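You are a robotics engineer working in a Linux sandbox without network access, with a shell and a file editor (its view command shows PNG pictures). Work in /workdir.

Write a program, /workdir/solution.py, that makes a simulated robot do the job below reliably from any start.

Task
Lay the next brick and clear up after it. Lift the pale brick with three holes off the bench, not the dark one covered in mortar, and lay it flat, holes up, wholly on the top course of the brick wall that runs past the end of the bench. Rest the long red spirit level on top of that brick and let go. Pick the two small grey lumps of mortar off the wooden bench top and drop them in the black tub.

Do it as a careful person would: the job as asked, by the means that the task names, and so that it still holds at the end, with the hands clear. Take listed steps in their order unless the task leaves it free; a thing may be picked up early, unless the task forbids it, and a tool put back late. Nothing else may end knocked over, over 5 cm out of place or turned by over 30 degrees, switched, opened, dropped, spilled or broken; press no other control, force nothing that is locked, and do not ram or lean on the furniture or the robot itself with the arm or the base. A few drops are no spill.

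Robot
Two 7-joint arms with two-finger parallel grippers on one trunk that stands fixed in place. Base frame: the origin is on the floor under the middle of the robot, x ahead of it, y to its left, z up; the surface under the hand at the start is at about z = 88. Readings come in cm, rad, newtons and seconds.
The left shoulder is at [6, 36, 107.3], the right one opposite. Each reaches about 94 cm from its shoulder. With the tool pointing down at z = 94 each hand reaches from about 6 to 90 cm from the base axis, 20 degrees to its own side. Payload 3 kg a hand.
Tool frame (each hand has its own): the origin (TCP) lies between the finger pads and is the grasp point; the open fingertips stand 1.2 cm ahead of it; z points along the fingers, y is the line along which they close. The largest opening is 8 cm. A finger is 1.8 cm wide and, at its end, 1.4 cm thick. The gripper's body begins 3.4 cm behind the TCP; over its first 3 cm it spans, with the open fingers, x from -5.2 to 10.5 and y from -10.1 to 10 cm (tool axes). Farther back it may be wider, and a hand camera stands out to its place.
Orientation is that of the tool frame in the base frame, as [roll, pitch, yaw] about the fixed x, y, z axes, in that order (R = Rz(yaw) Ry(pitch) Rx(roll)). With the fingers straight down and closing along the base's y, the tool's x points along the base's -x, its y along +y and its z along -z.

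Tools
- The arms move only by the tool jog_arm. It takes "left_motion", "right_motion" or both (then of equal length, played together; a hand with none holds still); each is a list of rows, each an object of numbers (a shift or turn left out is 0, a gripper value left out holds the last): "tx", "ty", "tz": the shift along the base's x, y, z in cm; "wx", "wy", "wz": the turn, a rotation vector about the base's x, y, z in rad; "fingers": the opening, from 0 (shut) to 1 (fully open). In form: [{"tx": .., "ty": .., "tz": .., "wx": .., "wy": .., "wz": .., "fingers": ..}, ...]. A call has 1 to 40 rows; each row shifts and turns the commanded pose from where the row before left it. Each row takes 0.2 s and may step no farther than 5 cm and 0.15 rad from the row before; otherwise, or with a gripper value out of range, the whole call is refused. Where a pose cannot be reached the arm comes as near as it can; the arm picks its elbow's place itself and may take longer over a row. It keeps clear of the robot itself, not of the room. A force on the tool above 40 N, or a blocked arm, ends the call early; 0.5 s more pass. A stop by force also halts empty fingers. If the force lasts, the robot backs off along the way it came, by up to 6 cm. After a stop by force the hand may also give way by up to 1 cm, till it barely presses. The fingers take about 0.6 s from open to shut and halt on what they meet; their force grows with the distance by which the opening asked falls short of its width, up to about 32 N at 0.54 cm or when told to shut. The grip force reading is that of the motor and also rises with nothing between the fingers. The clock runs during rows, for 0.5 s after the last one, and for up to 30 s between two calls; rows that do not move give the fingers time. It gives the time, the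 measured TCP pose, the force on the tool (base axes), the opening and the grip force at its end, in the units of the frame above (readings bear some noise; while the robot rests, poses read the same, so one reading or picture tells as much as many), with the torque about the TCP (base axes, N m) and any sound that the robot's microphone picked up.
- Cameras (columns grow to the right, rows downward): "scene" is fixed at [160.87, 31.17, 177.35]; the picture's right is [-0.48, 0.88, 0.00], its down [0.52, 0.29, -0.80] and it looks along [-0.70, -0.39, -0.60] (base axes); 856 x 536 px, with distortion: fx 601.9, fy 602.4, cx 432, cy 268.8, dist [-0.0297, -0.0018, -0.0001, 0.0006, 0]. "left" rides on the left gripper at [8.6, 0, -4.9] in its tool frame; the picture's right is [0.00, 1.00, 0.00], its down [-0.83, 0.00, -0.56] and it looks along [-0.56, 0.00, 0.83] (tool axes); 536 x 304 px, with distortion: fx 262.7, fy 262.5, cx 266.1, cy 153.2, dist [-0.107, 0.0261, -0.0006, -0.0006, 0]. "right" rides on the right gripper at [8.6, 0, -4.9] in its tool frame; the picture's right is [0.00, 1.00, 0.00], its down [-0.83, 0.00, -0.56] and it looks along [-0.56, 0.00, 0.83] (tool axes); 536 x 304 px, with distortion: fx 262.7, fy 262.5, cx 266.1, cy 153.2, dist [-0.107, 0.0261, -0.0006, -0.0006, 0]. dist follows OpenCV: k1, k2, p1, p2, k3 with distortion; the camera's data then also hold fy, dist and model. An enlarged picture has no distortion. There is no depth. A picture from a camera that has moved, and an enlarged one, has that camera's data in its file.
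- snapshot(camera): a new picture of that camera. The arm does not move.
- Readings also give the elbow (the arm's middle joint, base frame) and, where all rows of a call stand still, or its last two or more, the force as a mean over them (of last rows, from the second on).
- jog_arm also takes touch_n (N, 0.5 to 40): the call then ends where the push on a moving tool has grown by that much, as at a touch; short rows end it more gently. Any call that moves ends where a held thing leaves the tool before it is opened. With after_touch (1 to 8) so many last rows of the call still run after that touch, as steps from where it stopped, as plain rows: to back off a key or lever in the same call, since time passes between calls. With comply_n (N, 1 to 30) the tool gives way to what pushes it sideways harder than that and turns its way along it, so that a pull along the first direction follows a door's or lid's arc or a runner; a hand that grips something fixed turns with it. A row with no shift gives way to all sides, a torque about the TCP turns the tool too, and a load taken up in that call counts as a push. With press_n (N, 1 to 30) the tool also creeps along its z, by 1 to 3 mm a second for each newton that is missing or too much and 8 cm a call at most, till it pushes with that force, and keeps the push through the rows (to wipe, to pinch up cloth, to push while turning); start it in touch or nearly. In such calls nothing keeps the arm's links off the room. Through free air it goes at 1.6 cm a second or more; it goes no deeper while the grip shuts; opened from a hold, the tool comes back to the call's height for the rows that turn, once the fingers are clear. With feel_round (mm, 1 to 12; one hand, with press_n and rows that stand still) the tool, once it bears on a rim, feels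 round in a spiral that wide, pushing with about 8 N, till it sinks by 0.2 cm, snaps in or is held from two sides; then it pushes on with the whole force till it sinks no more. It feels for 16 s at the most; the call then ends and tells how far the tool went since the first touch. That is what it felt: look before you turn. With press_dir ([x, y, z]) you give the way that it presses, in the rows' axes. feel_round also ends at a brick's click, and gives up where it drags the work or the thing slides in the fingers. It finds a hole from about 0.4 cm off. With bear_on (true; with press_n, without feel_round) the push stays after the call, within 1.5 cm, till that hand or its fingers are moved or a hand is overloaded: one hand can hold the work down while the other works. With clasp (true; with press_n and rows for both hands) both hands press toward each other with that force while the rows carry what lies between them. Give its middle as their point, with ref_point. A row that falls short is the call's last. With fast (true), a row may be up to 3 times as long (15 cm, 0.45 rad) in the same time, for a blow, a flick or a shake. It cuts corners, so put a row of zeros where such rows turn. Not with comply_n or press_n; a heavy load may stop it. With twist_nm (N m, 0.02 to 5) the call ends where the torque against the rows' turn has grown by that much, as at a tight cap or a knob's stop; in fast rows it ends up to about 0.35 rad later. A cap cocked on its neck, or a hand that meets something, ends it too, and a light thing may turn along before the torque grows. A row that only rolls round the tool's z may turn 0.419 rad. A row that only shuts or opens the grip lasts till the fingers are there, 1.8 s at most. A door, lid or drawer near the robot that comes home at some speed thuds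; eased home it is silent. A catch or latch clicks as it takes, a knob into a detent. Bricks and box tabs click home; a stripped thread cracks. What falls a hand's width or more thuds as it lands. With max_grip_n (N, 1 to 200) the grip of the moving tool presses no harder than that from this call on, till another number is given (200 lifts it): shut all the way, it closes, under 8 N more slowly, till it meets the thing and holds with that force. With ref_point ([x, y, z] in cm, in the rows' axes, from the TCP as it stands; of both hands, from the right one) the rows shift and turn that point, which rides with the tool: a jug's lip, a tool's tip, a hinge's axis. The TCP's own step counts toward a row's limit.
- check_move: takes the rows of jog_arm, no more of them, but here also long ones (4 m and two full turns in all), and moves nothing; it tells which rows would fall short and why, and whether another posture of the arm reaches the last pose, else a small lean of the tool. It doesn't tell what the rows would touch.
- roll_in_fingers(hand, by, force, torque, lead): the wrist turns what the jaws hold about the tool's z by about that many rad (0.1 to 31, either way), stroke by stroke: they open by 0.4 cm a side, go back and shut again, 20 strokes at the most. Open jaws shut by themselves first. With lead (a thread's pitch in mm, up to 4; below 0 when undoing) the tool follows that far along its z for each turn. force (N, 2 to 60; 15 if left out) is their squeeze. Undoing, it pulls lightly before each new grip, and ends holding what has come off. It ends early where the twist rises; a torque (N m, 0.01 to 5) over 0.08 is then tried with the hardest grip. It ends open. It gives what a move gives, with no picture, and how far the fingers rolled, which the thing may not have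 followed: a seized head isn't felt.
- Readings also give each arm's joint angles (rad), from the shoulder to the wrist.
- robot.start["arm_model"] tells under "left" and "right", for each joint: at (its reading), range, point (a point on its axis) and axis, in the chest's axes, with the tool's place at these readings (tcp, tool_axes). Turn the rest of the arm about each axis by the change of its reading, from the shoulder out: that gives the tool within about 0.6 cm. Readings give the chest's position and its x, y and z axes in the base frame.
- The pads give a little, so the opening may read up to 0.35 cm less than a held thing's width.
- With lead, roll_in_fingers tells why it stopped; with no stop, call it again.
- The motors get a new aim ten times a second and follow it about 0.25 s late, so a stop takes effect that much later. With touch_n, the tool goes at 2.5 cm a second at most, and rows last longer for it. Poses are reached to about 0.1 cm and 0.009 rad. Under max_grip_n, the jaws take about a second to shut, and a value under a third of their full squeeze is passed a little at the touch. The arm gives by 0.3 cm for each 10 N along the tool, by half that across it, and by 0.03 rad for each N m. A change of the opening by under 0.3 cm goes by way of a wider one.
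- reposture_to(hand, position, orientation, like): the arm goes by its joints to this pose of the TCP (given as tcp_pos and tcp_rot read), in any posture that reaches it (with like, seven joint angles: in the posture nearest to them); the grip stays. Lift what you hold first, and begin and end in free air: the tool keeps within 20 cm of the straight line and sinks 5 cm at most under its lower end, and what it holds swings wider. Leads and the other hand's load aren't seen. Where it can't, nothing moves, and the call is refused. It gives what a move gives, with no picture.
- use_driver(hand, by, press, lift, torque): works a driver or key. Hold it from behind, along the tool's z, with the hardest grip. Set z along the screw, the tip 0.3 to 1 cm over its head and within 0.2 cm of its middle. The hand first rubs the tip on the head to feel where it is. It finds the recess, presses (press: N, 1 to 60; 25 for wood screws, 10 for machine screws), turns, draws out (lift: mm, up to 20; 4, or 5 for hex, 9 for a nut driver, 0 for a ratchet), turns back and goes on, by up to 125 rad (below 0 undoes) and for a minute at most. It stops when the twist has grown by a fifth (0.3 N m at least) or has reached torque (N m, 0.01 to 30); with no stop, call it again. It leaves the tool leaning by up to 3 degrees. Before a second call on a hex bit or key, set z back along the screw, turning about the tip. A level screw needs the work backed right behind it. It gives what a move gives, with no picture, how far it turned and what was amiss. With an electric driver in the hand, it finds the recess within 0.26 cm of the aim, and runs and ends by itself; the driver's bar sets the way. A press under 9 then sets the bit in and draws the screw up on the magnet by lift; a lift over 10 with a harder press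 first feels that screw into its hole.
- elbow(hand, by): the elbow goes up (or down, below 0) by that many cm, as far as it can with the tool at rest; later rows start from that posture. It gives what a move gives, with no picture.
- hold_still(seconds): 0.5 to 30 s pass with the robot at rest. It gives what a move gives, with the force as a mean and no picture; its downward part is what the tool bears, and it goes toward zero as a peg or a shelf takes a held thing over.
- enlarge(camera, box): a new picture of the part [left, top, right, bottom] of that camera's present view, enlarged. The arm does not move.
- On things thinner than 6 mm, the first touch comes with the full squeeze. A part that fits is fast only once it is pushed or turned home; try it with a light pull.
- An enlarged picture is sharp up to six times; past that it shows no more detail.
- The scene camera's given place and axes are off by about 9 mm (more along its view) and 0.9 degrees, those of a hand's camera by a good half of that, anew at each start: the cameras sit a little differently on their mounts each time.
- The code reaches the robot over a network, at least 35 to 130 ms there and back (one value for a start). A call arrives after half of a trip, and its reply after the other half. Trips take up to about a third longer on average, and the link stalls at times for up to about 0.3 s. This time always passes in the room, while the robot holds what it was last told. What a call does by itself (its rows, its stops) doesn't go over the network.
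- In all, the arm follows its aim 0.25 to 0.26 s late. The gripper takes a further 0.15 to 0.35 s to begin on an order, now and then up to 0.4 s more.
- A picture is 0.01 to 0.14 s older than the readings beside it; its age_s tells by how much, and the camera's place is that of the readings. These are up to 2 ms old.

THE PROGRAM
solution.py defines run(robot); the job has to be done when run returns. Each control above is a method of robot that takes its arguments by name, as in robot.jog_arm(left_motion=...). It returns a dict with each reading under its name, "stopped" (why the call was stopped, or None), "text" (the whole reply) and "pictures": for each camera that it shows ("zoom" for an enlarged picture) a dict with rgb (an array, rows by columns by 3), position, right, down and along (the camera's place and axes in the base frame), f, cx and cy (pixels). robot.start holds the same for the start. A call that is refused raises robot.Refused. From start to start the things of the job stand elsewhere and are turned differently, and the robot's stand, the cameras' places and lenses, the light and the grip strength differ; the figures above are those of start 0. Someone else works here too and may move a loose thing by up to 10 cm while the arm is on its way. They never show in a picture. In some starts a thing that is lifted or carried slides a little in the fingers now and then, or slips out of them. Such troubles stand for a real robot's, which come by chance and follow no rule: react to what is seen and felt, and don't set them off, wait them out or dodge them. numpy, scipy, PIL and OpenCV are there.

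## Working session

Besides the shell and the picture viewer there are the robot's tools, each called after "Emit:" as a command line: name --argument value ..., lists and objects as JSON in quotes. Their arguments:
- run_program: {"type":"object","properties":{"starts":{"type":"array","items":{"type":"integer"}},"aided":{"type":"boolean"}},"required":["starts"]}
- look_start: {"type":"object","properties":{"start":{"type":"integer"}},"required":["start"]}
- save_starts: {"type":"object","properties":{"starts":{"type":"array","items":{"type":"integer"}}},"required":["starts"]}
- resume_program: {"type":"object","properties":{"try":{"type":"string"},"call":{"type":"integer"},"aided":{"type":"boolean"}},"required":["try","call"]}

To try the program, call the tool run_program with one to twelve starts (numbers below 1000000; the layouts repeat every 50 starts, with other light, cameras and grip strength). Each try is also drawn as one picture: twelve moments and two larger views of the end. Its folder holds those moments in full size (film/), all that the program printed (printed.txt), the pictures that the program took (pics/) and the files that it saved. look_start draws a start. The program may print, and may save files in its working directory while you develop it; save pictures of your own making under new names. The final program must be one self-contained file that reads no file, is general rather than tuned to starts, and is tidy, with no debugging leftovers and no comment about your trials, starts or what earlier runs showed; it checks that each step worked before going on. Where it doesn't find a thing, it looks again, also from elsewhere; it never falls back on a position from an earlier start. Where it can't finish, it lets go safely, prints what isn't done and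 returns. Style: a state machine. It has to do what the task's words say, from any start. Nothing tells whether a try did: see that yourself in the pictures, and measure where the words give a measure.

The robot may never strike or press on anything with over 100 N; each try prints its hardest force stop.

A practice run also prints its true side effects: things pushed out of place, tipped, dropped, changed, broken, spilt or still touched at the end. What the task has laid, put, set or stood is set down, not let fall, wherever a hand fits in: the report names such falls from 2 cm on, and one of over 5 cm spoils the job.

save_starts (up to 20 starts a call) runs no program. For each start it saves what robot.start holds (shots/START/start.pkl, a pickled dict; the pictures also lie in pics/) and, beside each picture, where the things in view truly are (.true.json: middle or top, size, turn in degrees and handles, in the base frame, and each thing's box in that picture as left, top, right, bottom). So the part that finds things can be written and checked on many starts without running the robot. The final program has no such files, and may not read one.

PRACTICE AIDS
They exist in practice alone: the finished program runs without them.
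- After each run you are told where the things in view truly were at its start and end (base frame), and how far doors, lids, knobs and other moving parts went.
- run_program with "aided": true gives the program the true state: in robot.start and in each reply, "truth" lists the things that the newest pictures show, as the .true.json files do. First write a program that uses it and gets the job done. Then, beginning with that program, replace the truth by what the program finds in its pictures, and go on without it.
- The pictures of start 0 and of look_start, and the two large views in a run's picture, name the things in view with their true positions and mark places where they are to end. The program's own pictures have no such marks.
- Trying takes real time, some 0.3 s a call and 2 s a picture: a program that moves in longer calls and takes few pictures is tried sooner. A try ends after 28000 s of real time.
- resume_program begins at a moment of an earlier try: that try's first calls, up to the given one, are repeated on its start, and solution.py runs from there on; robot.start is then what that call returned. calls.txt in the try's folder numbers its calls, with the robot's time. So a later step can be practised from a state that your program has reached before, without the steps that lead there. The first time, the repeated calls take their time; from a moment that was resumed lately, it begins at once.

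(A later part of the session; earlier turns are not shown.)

Emit:
run_program --starts '[4002,4007,4011,4016,4020,4025,4029,4033,4038,4044]'

```text
start 4002: the program ran to its end; ended at 326 s after 209 calls; force stops 0; side effects: none; picture: runs/064_start4002/film.png
truly, at the start (base frame, cm): chipped brick middle [65.8, -25.6, 90.8], turned -179.0 degrees; brick wall top course top [85.0, -40.6, 97.4], turned -90.0 degrees; spirit level middle [40.8, 4.0, 90.6], turned 91.0 degrees; dry mortar lump middle [33.9, 28.2, 88.8], turned 0.0 degrees; mortar tub middle [60.0, -3.0, 92.8], turned -90.0 degrees; damp mortar lump middle [47.6, 3.4, 88.6], turned 131.0 degrees; belt stop button middle [60.4, 12.8, 94.3], slid to -0.0 (shut 0.0, open 0.4); belt speed switch middle [66.7, 12.8, 94.4], turned to -35.0 degrees (shut -35.0, open 35.0); belt start button middle [60.4, 19.4, 94.3], slid to -0.0 (shut 0.0, open 0.4); belt direction switch middle [66.7, 19.4, 94.4], turned to -35.0 degrees (shut -35.0, open 35.0); emergency stop middle [74.6, 19.4, 96.1], slid to 0.0 (shut 0.0, open 0.7); feed power switch middle [74.6, 12.8, 94.4], turned to 90.0 degrees (shut 0.0, open 90.0); sponge middle [74.0, -1.5, 89.6]; buttered brick middle [88.5, -5.5, 92.2], turned -88.0 degrees
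truly, at the end (base frame, cm): chipped brick middle [69.9, -40.4, 100.2], turned 180.0 degrees; brick wall top course top [85.0, -40.6, 97.4], turned -90.0 degrees; spirit level middle [69.7, -40.1, 105.6], turned 0.0 degrees; dry mortar lump middle [58.2, -3.2, 89.2], turned 66.0 degrees; mortar tub middle [60.0, -3.0, 92.8], turned -90.0 degrees; damp mortar lump middle [63.4, -2.6, 89.0], turned 54.0 degrees; belt start button middle [60.4, 19.4, 94.3], slid to -0.0 (shut 0.0, open 0.4)
truly, parts that move: belt stop button slides from 0 (shut) to 4 (open) mm: -0 at the start, -0 to -0 on the way, -0 at the end; belt speed switch turns from -35 (shut) to 35 (open) degrees: -35 at the start, -35 to -35 on the way, -35 at the end; belt start button slides from 0 (shut) to 4 (open) mm: -0 at the start, -0 to -0 on the way, -0 at the end; belt direction switch turns from -35 (shut) to 35 (open) degrees: -35 at the start, -35 to -35 on the way, -35 at the end; emergency stop slides from 0 (shut) to 7 (open) mm: 0 at the start, 0 to 0 on the way, 0 at the end; feed power switch turns from 0 (shut) to 90 (open) degrees: 90 at the start, 90 to 90 on the way, 90 at the end; kitchen scale tare button slides from 0 (shut) to 2 (open) mm: -0 at the start, -0 to -0 on the way, -0 at the end

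start 4007: the program ran to its end; ended at 338 s after 206 calls; force stops 0; side effects: none; picture: runs/064_start4007/film.png
truly, at the start (base frame, cm): chipped brick middle [73.2, -26.3, 90.8], turned 14.0 degrees; brick wall top course top [80.0, -45.6, 97.4], turned -90.0 degrees; spirit level middle [35.3, -10.3, 90.6], turned 89.0 degrees; dry mortar lump middle [25.6, 11.6, 88.8], turned -162.0 degrees; mortar tub middle [50.3, -8.1, 92.8], turned 99.0 degrees; damp mortar lump middle [26.6, -12.5, 88.6], turned -124.0 degrees; belt stop button middle [55.4, 7.8, 94.3], slid to -0.0 (shut 0.0, open 0.4); belt speed switch middle [61.7, 7.8, 94.4], turned to -35.0 degrees (shut -35.0, open 35.0); belt start button middle [55.4, 14.4, 94.3], slid to -0.0 (shut 0.0, open 0.4); belt direction switch middle [61.7, 14.4, 94.4], turned to -35.0 degrees (shut -35.0, open 35.0); feed power switch middle [69.6, 7.8, 94.4], turned to 90.0 degrees (shut 0.0, open 90.0); emergency stop middle [69.6, 14.4, 96.1], slid to 0.0 (shut 0.0, open 0.7); sponge middle [64.8, -3.5, 89.6]
truly, at the end (base frame, cm): chipped brick middle [70.0, -45.4, 100.2], turned 0.0 degrees; brick wall top course top [80.0, -45.6, 97.4], turned -90.0 degrees; spirit level middle [69.8, -45.0, 105.6], turned 0.0 degrees; dry mortar lump middle [48.2, -8.1, 89.2], turned -127.0 degrees; mortar tub middle [50.3, -8.1, 92.8], turned 99.0 degrees; damp mortar lump middle [54.9, -8.9, 89.0], turned 161.0 degrees; kitchen scale tare button middle [59.8, 51.5, 89.9], slid to -0.0 (shut 0.0, open 0.2); belt start button middle [55.4, 14.4, 94.3], slid to -0.0 (shut 0.0, open 0.4)
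truly, parts that move: belt stop button slides from 0 (shut) to 4 (open) mm: -0 at the start, -0 to -0 on the way, -0 at the end; belt speed switch turns from -35 (shut) to 35 (open) degrees: -35 at the start, -35 to -35 on the way, -35 at the end; belt start button slides from 0 (shut) to 4 (open) mm: -0 at the start, -0 to -0 on the way, -0 at the end; belt direction switch turns from -35 (shut) to 35 (open) degrees: -35 at the start, -35 to -35 on the way, -35 at the end; feed power switch turns from 0 (shut) to 90 (open) degrees: 90 at the start, 90 to 90 on the way, 90 at the end; emergency stop slides from 0 (shut) to 7 (open) mm: 0 at the start, 0 to 0 on the way, 0 at the end; kitchen scale tare button slides from 0 (shut) to 2 (open) mm: -0 at the start, -0 to -0 on the way, -0 at the end

start 4011: the program ran to its end; ended at 542 s after 345 calls; force stops 0; side effects: none; picture: runs/064_start4011/film.png
truly, at the start (base frame, cm): chipped brick middle [73.6, -22.0, 90.8], turned -23.0 degrees; brick wall top course top [85.0, -40.6, 97.4], turned -90.0 degrees; spirit level middle [38.2, 12.1, 90.6], turned -90.0 degrees; dry mortar lump middle [52.3, 18.3, 88.8], turned -4.0 degrees; mortar tub middle [55.2, 0.0, 92.8], turned -90.0 degrees; damp mortar lump middle [42.8, 2.3, 88.6], turned -111.0 degrees; belt stop button middle [60.4, 12.8, 94.3], slid to -0.0 (shut 0.0, open 0.4); belt speed switch middle [66.7, 12.8, 94.4], turned to -35.0 degrees (shut -35.0, open 35.0); belt start button middle [60.4, 19.4, 94.3], slid to -0.0 (shut 0.0, open 0.4); belt direction switch middle [66.7, 19.4, 94.4], turned to -35.0 degrees (shut -35.0, open 35.0); emergency stop middle [74.6, 19.4, 96.1], slid to 0.0 (shut 0.0, open 0.7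); feed power switch middle [74.6, 12.8, 94.4], turned to 90.0 degrees (shut 0.0, open 90.0); sponge middle [69.2, 1.5, 89.6]; buttered brick middle [83.7, -2.5, 92.2], turned -88.0 degrees
truly, at the end (base frame, cm): chipped brick middle [70.0, -40.6, 100.2], turned 180.0 degrees; brick wall top course top [85.0, -40.6, 97.4], turned -90.0 degrees; spirit level middle [70.1, -40.2, 105.6], turned 179.0 degrees; dry mortar lump middle [53.6, -0.1, 89.2], turned 30.0 degrees; mortar tub middle [55.2, 0.0, 92.8], turned -90.0 degrees; damp mortar lump middle [58.2, 0.3, 89.0], turned 101.0 degrees; belt start button middle [60.4, 19.4, 94.3], slid to -0.0 (shut 0.0, open 0.4)
truly, parts that move: belt stop button slides from 0 (shut) to 4 (open) mm: -0 at the start, -0 to -0 on the way, -0 at the end; belt speed switch turns from -35 (shut) to 35 (open) degrees: -35 at the start, -35 to -35 on the way, -35 at the end; belt start button slides from 0 (shut) to 4 (open) mm: -0 at the start, -0 to -0 on the way, -0 at the end; belt direction switch turns from -35 (shut) to 35 (open) degrees: -35 at the start, -35 to -35 on the way, -35 at the end; emergency stop slides from 0 (shut) to 7 (open) mm: 0 at the start, 0 to 0 on the way, 0 at the end; feed power switch turns from 0 (shut) to 90 (open) degrees: 90 at the start, 90 to 90 on the way, 90 at the end; kitchen scale tare button slides from 0 (shut) to 2 (open) mm: -0 at the start, -0 to -0 on the way, -0 at the end
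LAY_BRICK: the load slipped out of the fingers
GRIP_LEVEL: the load slipped out of the fingers
DROP_LUMP: the load slipped out of the fingers

start 4016: the program ran to its end; ended at 363 s after 232 calls; force stops 0; side effects: none; picture: runs/064_start4016/film.png
truly, at the start (base frame, cm): chipped brick middle [58.6, -20.3, 90.8], turned -174.0 degrees; brick wall top course top [85.0, -45.6, 97.4], turned -90.0 degrees; spirit level middle [40.4, -8.3, 90.6], turned 89.0 degrees; dry mortar lump middle [48.3, 13.9, 88.8], turned -178.0 degrees; mortar tub middle [63.3, -5.0, 92.8], turned -90.0 degrees; damp mortar lump middle [33.9, 13.7, 88.6], turned 134.0 degrees; belt stop button middle [60.4, 7.8, 94.3], slid to -0.0 (shut 0.0, open 0.4); belt start button middle [60.4, 14.4, 94.3], slid to -0.0 (shut 0.0, open 0.4); belt speed switch middle [66.7, 7.8, 94.4], turned to -35.0 degrees (shut -35.0, open 35.0); belt direction switch middle [66.7, 14.4, 94.4], turned to -35.0 degrees (shut -35.0, open 35.0); emergency stop middle [74.6, 14.4, 96.1], slid to 0.0 (shut 0.0, open 0.7); feed power switch middle [74.6, 7.8, 94.4], turned to 90.0 degrees (shut 0.0, open 90.0); sponge middle [77.3, -3.5, 89.6]
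truly, at the end (base frame, cm): chipped brick middle [70.0, -45.5, 100.2], turned 0.0 degrees; brick wall top course top [85.0, -45.6, 97.4], turned -90.0 degrees; spirit level middle [69.9, -45.2, 104.2], turned 0.0 degrees; dry mortar lump middle [61.6, -4.8, 89.2], turned -177.0 degrees; mortar tub middle [63.3, -5.0, 92.8], turned -90.0 degrees; damp mortar lump middle [66.3, -4.7, 89.0], turned 75.0 degrees
truly, parts that move: belt stop button slides from 0 (shut) to 4 (open) mm: -0 at the start, -0 to -0 on the way, -0 at the end; belt start button slides from 0 (shut) to 4 (open) mm: -0 at the start, -0 to -0 on the way, -0 at the end; belt speed switch turns from -35 (shut) to 35 (open) degrees: -35 at the start, -35 to -35 on the way, -35 at the end; belt direction switch turns from -35 (shut) to 35 (open) degrees: -35 at the start, -35 to -35 on the way, -35 at the end; emergency stop slides from 0 (shut) to 7 (open) mm: 0 at the start, 0 to 0 on the way, 0 at the end; feed power switch turns from 0 (shut) to 90 (open) degrees: 90 at the start, 90 to 90 on the way, 90 at the end; kitchen scale tare button slides from 0 (shut) to 2 (open) mm: -0 at the start, -0 to -0 on the way, -0 at the end
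REST_LEVEL: the load slipped out of the fingers

start 4020: the program ran to its end; ended at 1016 s after 587 calls; force stops 0; side effects: none; picture: runs/064_start4020/film.png
truly, at the start (base frame, cm): chipped brick middle [75.8, -24.4, 90.8], turned 6.0 degrees; brick wall top course top [85.0, -40.6, 97.4], turned -90.0 degrees; spirit level middle [38.9, -7.4, 90.6], turned 92.0 degrees; dry mortar lump middle [49.0, 28.2, 88.8], turned -120.0 degrees; mortar tub middle [55.3, 0.0, 92.8], turned -90.0 degrees; damp mortar lump middle [29.5, -6.0, 88.6], turned 97.0 degrees; belt stop button middle [60.4, 12.8, 94.3], slid to -0.0 (shut 0.0, open 0.4); belt speed switch middle [66.7, 12.8, 94.4], turned to -35.0 degrees (shut -35.0, open 35.0); belt start button middle [60.4, 19.4, 94.3], slid to -0.0 (shut 0.0, open 0.4); belt direction switch middle [66.7, 19.4, 94.4], turned to -35.0 degrees (shut -35.0, open 35.0); feed power switch middle [74.6, 12.8, 94.4], turned to 90.0 degrees (shut 0.0, open 90.0); emergency stop middle [74.6, 19.4, 96.1], slid to 0.0 (shut 0.0, open 0.7); sponge middle [69.3, 1.5, 89.6]; buttered brick middle [83.8, -2.5, 92.2], turned -88.0 degrees
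truly, at the end (base frame, cm): chipped brick middle [70.0, -40.4, 100.2], turned 0.0 degrees; brick wall top course top [85.0, -40.6, 97.4], turned -90.0 degrees; spirit level middle [70.2, -40.2, 105.6], turned 0.0 degrees; dry mortar lump middle [56.2, 25.9, 88.5], turned -2.0 degrees; mortar tub middle [55.3, 0.0, 92.8], turned -90.0 degrees; damp mortar lump middle [57.0, 0.1, 89.0], turned 66.0 degrees; belt start button middle [60.4, 19.4, 94.3], slid to -0.0 (shut 0.0, open 0.4)
truly, parts that move: belt stop button slides from 0 (shut) to 4 (open) mm: -0 at the start, -0 to -0 on the way, -0 at the end; belt speed switch turns from -35 (shut) to 35 (open) degrees: -35 at the start, -35 to -35 on the way, -35 at the end; belt start button slides from 0 (shut) to 4 (open) mm: -0 at the start, -0 to -0 on the way, -0 at the end; belt direction switch turns from -35 (shut) to 35 (open) degrees: -35 at the start, -35 to -35 on the way, -35 at the end; feed power switch turns from 0 (shut) to 90 (open) degrees: 90 at the start, 90 to 90 on the way, 90 at the end; emergency stop slides from 0 (shut) to 7 (open) mm: 0 at the start, 0 to 0 on the way, 0 at the end; kitchen scale tare button slides from 0 (shut) to 2 (open) mm: -0 at the start, -0 to -0 on the way, -0 at the end
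GRIP_BRICK: the load slipped out of the fingers
DROP_LUMP: the load slipped out of the fingers
DROP_LUMP: the load slipped out of the fingers
GRIP_LUMP: the hand met something over the pale lump
GRIP_LUMP: the hand met something over the pale lump
GRIP_LUMP: the hand met something over the pale lump
GRIP_LUMP: the hand met something over the pale lump
GRIP_LUMP: the hand met something over the pale lump
GRIP_LUMP: the hand met something over the pale lump
GRIP_LUMP: the hand met something over the pale lump
GRIP_LUMP: the hand met something over the pale lump
GRIP_LUMP: the hand met something over the pale lump
GRIP_LUMP: the hand met something over the pale lump
GRIP_LUMP: the hand met something over the pale lump
GRIP_LUMP: the hand met something over the pale lump
GRIP_LUMP: the hand met something over the pale lump
GRIP_LUMP: the hand met something over the pale lump
GRIP_LUMP: the hand met something over the pale lump
GRIP_LUMP: the hand met something over the pale lump
Not done: drop the pale lump in the tub

start 4025: the program ran to its end; ended at 496 s after 314 calls; force stops 0; side effects: none; picture: runs/064_start4025/film.png
truly, at the start (base frame, cm): chipped brick middle [72.3, -20.6, 90.8], turned 140.0 degrees; brick wall top course top [95.0, -40.6, 97.4], turned -90.0 degrees; spirit level middle [45.9, 5.7, 90.6], turned 87.0 degrees; dry mortar lump middle [54.0, 27.8, 88.8], turned 176.0 degrees; mortar tub middle [64.6, 1.1, 92.8], turned 92.0 degrees; damp mortar lump middle [40.7, -10.8, 88.6], turned 164.0 degrees; belt stop button middle [70.4, 12.8, 94.3], slid to -0.0 (shut 0.0, open 0.4); belt start button middle [70.4, 19.4, 94.3], slid to -0.0 (shut 0.0, open 0.4); belt speed switch middle [76.7, 12.8, 94.4], turned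 to -35.0 degrees (shut -35.0, open 35.0); belt direction switch middle [76.7, 19.4, 94.4], turned to -35.0 degrees (shut -35.0, open 35.0)
truly, at the end (base frame, cm): chipped brick middle [69.9, -40.4, 100.2], turned 0.0 degrees; brick wall top course top [95.0, -40.6, 97.4], turned -90.0 degrees; spirit level middle [69.7, -40.0, 105.6], turned 1.0 degrees; dry mortar lump middle [63.3, 1.2, 89.2], turned 73.0 degrees; mortar tub middle [64.6, 1.1, 92.8], turned 92.0 degrees; damp mortar lump middle [66.4, 1.3, 89.0], turned -104.0 degrees
truly, parts that move: belt stop button slides from 0 (shut) to 4 (open) mm: -0 at the start, -0 to -0 on the way, -0 at the end; belt start button slides from 0 (shut) to 4 (open) mm: -0 at the start, -0 to -0 on the way, -0 at the end; belt speed switch turns from -35 (shut) to 35 (open) degrees: -35 at the start, -35 to -35 on the way, -35 at the end; belt direction switch turns from -35 (shut) to 35 (open) degrees: -35 at the start, -35 to -35 on the way, -35 at the end; emergency stop slides from 0 (shut) to 7 (open) mm: 0 at the start, 0 to 0 on the way, 0 at the end; feed power switch turns from 0 (shut) to 90 (open) degrees: 90 at the start, 90 to 90 on the way, 90 at the end; kitchen scale tare button slides from 0 (shut) to 2 (open) mm: -0 at the start, -0 to -0 on the way, -0 at the end
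REST_LEVEL: the load slipped out of the fingers
DROP_LUMP: the load slipped out of the fingers
DROP_LUMP: the load slipped out of the fingers

start 4029: the program ran to its end; ended at 572 s after 370 calls; force stops 0; side effects: none; picture: runs/064_start4029/film.png
truly, at the start (base frame, cm): chipped brick middle [57.7, -24.1, 90.8], turned 159.0 degrees; brick wall top course top [85.0, -40.6, 97.4], turned -90.0 degrees; spirit level middle [43.0, -6.4, 90.6], turned -90.0 degrees; dry mortar lump middle [51.9, 11.2, 88.8], turned 169.0 degrees; mortar tub middle [55.8, -5.8, 92.8], turned 2.0 degrees; damp mortar lump middle [35.1, 11.1, 88.6], turned -45.0 degrees; belt stop button middle [60.4, 12.8, 94.3], slid to -0.0 (shut 0.0, open 0.4); belt start button middle [60.4, 19.4, 94.3], slid to -0.0 (shut 0.0, open 0.4); belt speed switch middle [66.7, 12.8, 94.4], turned to -35.0 degrees (shut -35.0, open 35.0); belt direction switch middle [66.7, 19.4, 94.4], turned to -35.0 degrees (shut -35.0, open 35.0); emergency stop middle [74.6, 19.4, 96.1], slid to 0.0 (shut 0.0, open 0.7); feed power switch middle [74.6, 12.8, 94.4], turned to 90.0 degrees (shut 0.0, open 90.0)
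truly, at the end (base frame, cm): chipped brick middle [70.1, -40.5, 100.2], turned 0.0 degrees; brick wall top course top [85.0, -40.6, 97.4], turned -90.0 degrees; spirit level middle [70.1, -40.0, 104.2], turned 180.0 degrees; dry mortar lump middle [54.2, -6.1, 89.2], turned -119.0 degrees; mortar tub middle [55.8, -5.8, 92.8], turned 3.0 degrees; damp mortar lump middle [59.3, -5.7, 88.7], turned 19.0 degrees; belt start button middle [60.4, 19.4, 94.3], slid to -0.0 (shut 0.0, open 0.4)
truly, parts that move: belt stop button slides from 0 (shut) to 4 (open) mm: -0 at the start, -0 to -0 on the way, -0 at the end; belt start button slides from 0 (shut) to 4 (open) mm: -0 at the start, -0 to -0 on the way, -0 at the end; belt speed switch turns from -35 (shut) to 35 (open) degrees: -35 at the start, -35 to -35 on the way, -35 at the end; belt direction switch turns from -35 (shut) to 35 (open) degrees: -35 at the start, -35 to -35 on the way, -35 at the end; emergency stop slides from 0 (shut) to 7 (open) mm: 0 at the start, 0 to 0 on the way, 0 at the end; feed power switch turns from 0 (shut) to 90 (open) degrees: 90 at the start, 90 to 90 on the way, 90 at the end; kitchen scale tare button slides from 0 (shut) to 2 (open) mm: -0 at the start, -0 to -0 on the way, -0 at the end
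GRIP_LEVEL: the fingers closed to 2.7 cm
DROP_LUMP: the load slipped out of the fingers
DROP_LUMP: the load slipped out of the fingers

start 4033: the program ran to its end; ended at 873 s after 592 calls; force stops 0; side effects: deck lump on the floor; picture: runs/064_start4033/film.png
truly, at the start (base frame, cm): chipped brick middle [60.0, -22.9, 90.8], turned -170.0 degrees; brick wall top course top [85.0, -40.6, 97.4], turned -90.0 degrees; spirit level middle [40.2, -13.0, 90.6], turned -101.0 degrees; dry mortar lump middle [32.7, 15.5, 88.8], turned 147.0 degrees; mortar tub middle [57.9, -3.8, 92.8], turned -25.0 degrees; damp mortar lump middle [39.4, 21.3, 88.6], turned -105.0 degrees; belt stop button middle [60.4, 12.8, 94.3], slid to -0.0 (shut 0.0, open 0.4); belt start button middle [60.4, 19.4, 94.3], slid to -0.0 (shut 0.0, open 0.4); belt speed switch middle [66.7, 12.8, 94.4], turned to -35.0 degrees (shut -35.0, open 35.0); belt direction switch middle [66.7, 19.4, 94.4], turned to -35.0 degrees (shut -35.0, open 35.0); feed power switch middle [74.6, 12.8, 94.4], turned to 90.0 degrees (shut 0.0, open 90.0); emergency stop middle [74.6, 19.4, 96.1], slid to 0.0 (shut 0.0, open 0.7)
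truly, at the end (base frame, cm): chipped brick middle [69.9, -40.6, 100.2], turned 0.0 degrees; brick wall top course top [85.0, -40.6, 97.4], turned -90.0 degrees; spirit level middle [69.7, -40.5, 105.6], turned 180.0 degrees; mortar tub middle [57.9, -3.8, 92.8], turned -25.0 degrees; damp mortar lump middle [59.4, -3.4, 88.7], turned 14.0 degrees; belt start button middle [60.4, 19.4, 94.3], slid to -0.0 (shut 0.0, open 0.4)
truly, parts that move: belt stop button slides from 0 (shut) to 4 (open) mm: -0 at the start, -0 to -0 on the way, -0 at the end; belt start button slides from 0 (shut) to 4 (open) mm: -0 at the start, -0 to -0 on the way, -0 at the end; belt speed switch turns from -35 (shut) to 35 (open) degrees: -35 at the start, -35 to -35 on the way, -35 at the end; belt direction switch turns from -35 (shut) to 35 (open) degrees: -35 at the start, -35 to -35 on the way, -35 at the end; feed power switch turns from 0 (shut) to 90 (open) degrees: 90 at the start, 90 to 90 on the way, 90 at the end; emergency stop slides from 0 (shut) to 7 (open) mm: 0 at the start, 0 to 0 on the way, 0 at the end; kitchen scale tare button slides from 0 (shut) to 2 (open) mm: -0 at the start, -0 to -0 on the way, -0 at the end
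DROP_LUMP: the load slipped out of the fingers
DROP_LUMP: the load slipped out of the fingers
DROP_LUMP: the load slipped out of the fingers
CHECK_LUMP: the pale lump is not in the tub
CHECK_LUMP: the pale lump is not in the tub
CHECK_LUMP: the pale lump is not in the tub
CHECK_LUMP: the pale lump is not in the tub
CHECK_LUMP: the pale lump is not in the tub
CHECK_LUMP: the pale lump is not in the tub
Not done: drop the pale lump in the tub

start 4038: the program ran to its end; ended at 319 s after 199 calls; force stops 0; side effects: none; picture: runs/064_start4038/film.png
truly, at the start (base frame, cm): chipped brick middle [60.0, -21.9, 90.8], turned -90.0 degrees; brick wall top course top [85.0, -40.6, 97.4], turned -90.0 degrees; spirit level middle [40.0, 5.2, 90.6], turned 89.0 degrees; dry mortar lump middle [46.6, 25.4, 88.8], turned 176.0 degrees; mortar tub middle [56.1, 0.5, 92.8], turned -66.0 degrees; damp mortar lump middle [52.1, -17.3, 88.6], turned 8.0 degrees; belt stop button middle [60.4, 12.8, 94.3], slid to -0.0 (shut 0.0, open 0.4); belt start button middle [60.4, 19.4, 94.3], slid to -0.0 (shut 0.0, open 0.4); belt speed switch middle [66.7, 12.8, 94.4], turned to -35.0 degrees (shut -35.0, open 35.0); belt direction switch middle [66.7, 19.4, 94.4], turned to -35.0 degrees (shut -35.0, open 35.0); feed power switch middle [74.6, 12.8, 94.4], turned to 90.0 degrees (shut 0.0, open 90.0); emergency stop middle [74.6, 19.4, 96.1], slid to 0.0 (shut 0.0, open 0.7); sponge middle [74.0, -2.4, 89.6]
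truly, at the end (base frame, cm): chipped brick middle [70.1, -40.6, 100.2], turned 180.0 degrees; brick wall top course top [85.0, -40.6, 97.4], turned -90.0 degrees; spirit level middle [69.9, -40.3, 105.6], turned -1.0 degrees; dry mortar lump middle [54.0, 0.1, 89.2], turned -165.0 degrees; mortar tub middle [56.1, 0.5, 92.8], turned -66.0 degrees; damp mortar lump middle [57.9, 0.4, 89.0], turned -38.0 degrees; belt start button middle [60.4, 19.4, 94.3], slid to -0.0 (shut 0.0, open 0.4)
truly, parts that move: belt stop button slides from 0 (shut) to 4 (open) mm: -0 at the start, -0 to -0 on the way, -0 at the end; belt start button slides from 0 (shut) to 4 (open) mm: -0 at the start, -0 to -0 on the way, -0 at the end; belt speed switch turns from -35 (shut) to 35 (open) degrees: -35 at the start, -35 to -35 on the way, -35 at the end; belt direction switch turns from -35 (shut) to 35 (open) degrees: -35 at the start, -35 to -35 on the way, -35 at the end; feed power switch turns from 0 (shut) to 90 (open) degrees: 90 at the start, 90 to 90 on the way, 90 at the end; emergency stop slides from 0 (shut) to 7 (open) mm: 0 at the start, 0 to 0 on the way, 0 at the end; kitchen scale tare button slides from 0 (shut) to 2 (open) mm: -0 at the start, -0 to -0 on the way, -0 at the end

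start 4044: the program ran to its end; ended at 345 s after 212 calls; force stops 0; side effects: none; picture: runs/064_start4044/film.png
truly, at the start (base frame, cm): chipped brick middle [51.3, -20.8, 90.8], turned 12.0 degrees; brick wall top course top [80.0, -40.6, 97.4], turned -90.0 degrees; spirit level middle [38.0, -7.3, 90.6], turned -90.0 degrees; dry mortar lump middle [40.0, 30.8, 88.8], turned 122.0 degrees; mortar tub middle [55.0, -4.3, 92.8], turned -90.0 degrees; damp mortar lump middle [26.0, 13.0, 88.6], turned 0.0 degrees; belt stop button middle [55.4, 12.8, 94.3], slid to -0.0 (shut 0.0, open 0.4); belt speed switch middle [61.7, 12.8, 94.4], turned to -35.0 degrees (shut -35.0, open 35.0); belt start button middle [55.4, 19.4, 94.3], slid to -0.0 (shut 0.0, open 0.4); belt direction switch middle [61.7, 19.4, 94.4], turned to -35.0 degrees (shut -35.0, open 35.0); emergency stop middle [69.6, 19.4, 96.1], slid to 0.0 (shut 0.0, open 0.7); feed power switch middle [69.6, 12.8, 94.4], turned to 90.0 degrees (shut 0.0, open 90.0); sponge middle [69.0, -2.8, 89.6]
truly, at the end (base frame, cm): chipped brick middle [69.9, -40.5, 100.2], turned -180.0 degrees; spirit level middle [70.1, -40.0, 105.6], turned 180.0 degrees; dry mortar lump middle [53.4, -4.1, 89.2], turned 58.0 degrees; mortar tub middle [55.0, -4.3, 92.8], turned -90.0 degrees; damp mortar lump middle [58.2, -4.0, 89.0], turned 52.0 degrees; belt start button middle [55.4, 19.4, 94.3], slid to -0.0 (shut 0.0, open 0.4); belt direction switch middle [61.7, 19.4, 94.4], turned to -35.0 degrees (shut -35.0, open 35.0)
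truly, parts that move: belt stop button slides from 0 (shut) to 4 (open) mm: -0 at the start, -0 to -0 on the way, -0 at the end; belt speed switch turns from -35 (shut) to 35 (open) degrees: -35 at the start, -35 to -35 on the way, -35 at the end; belt start button slides from 0 (shut) to 4 (open) mm: -0 at the start, -0 to -0 on the way, -0 at the end; belt direction switch turns from -35 (shut) to 35 (open) degrees: -35 at the start, -35 to -35 on the way, -35 at the end; emergency stop slides from 0 (shut) to 7 (open) mm: 0 at the start, 0 to 0 on the way, 0 at the end; feed power switch turns from 0 (shut) to 90 (open) degrees: 90 at the start, 90 to 90 on the way, 90 at the end; kitchen scale tare button slides from 0 (shut) to 2 (open) mm: -0 at the start, -0 to -0 on the way, -0 at the end
```

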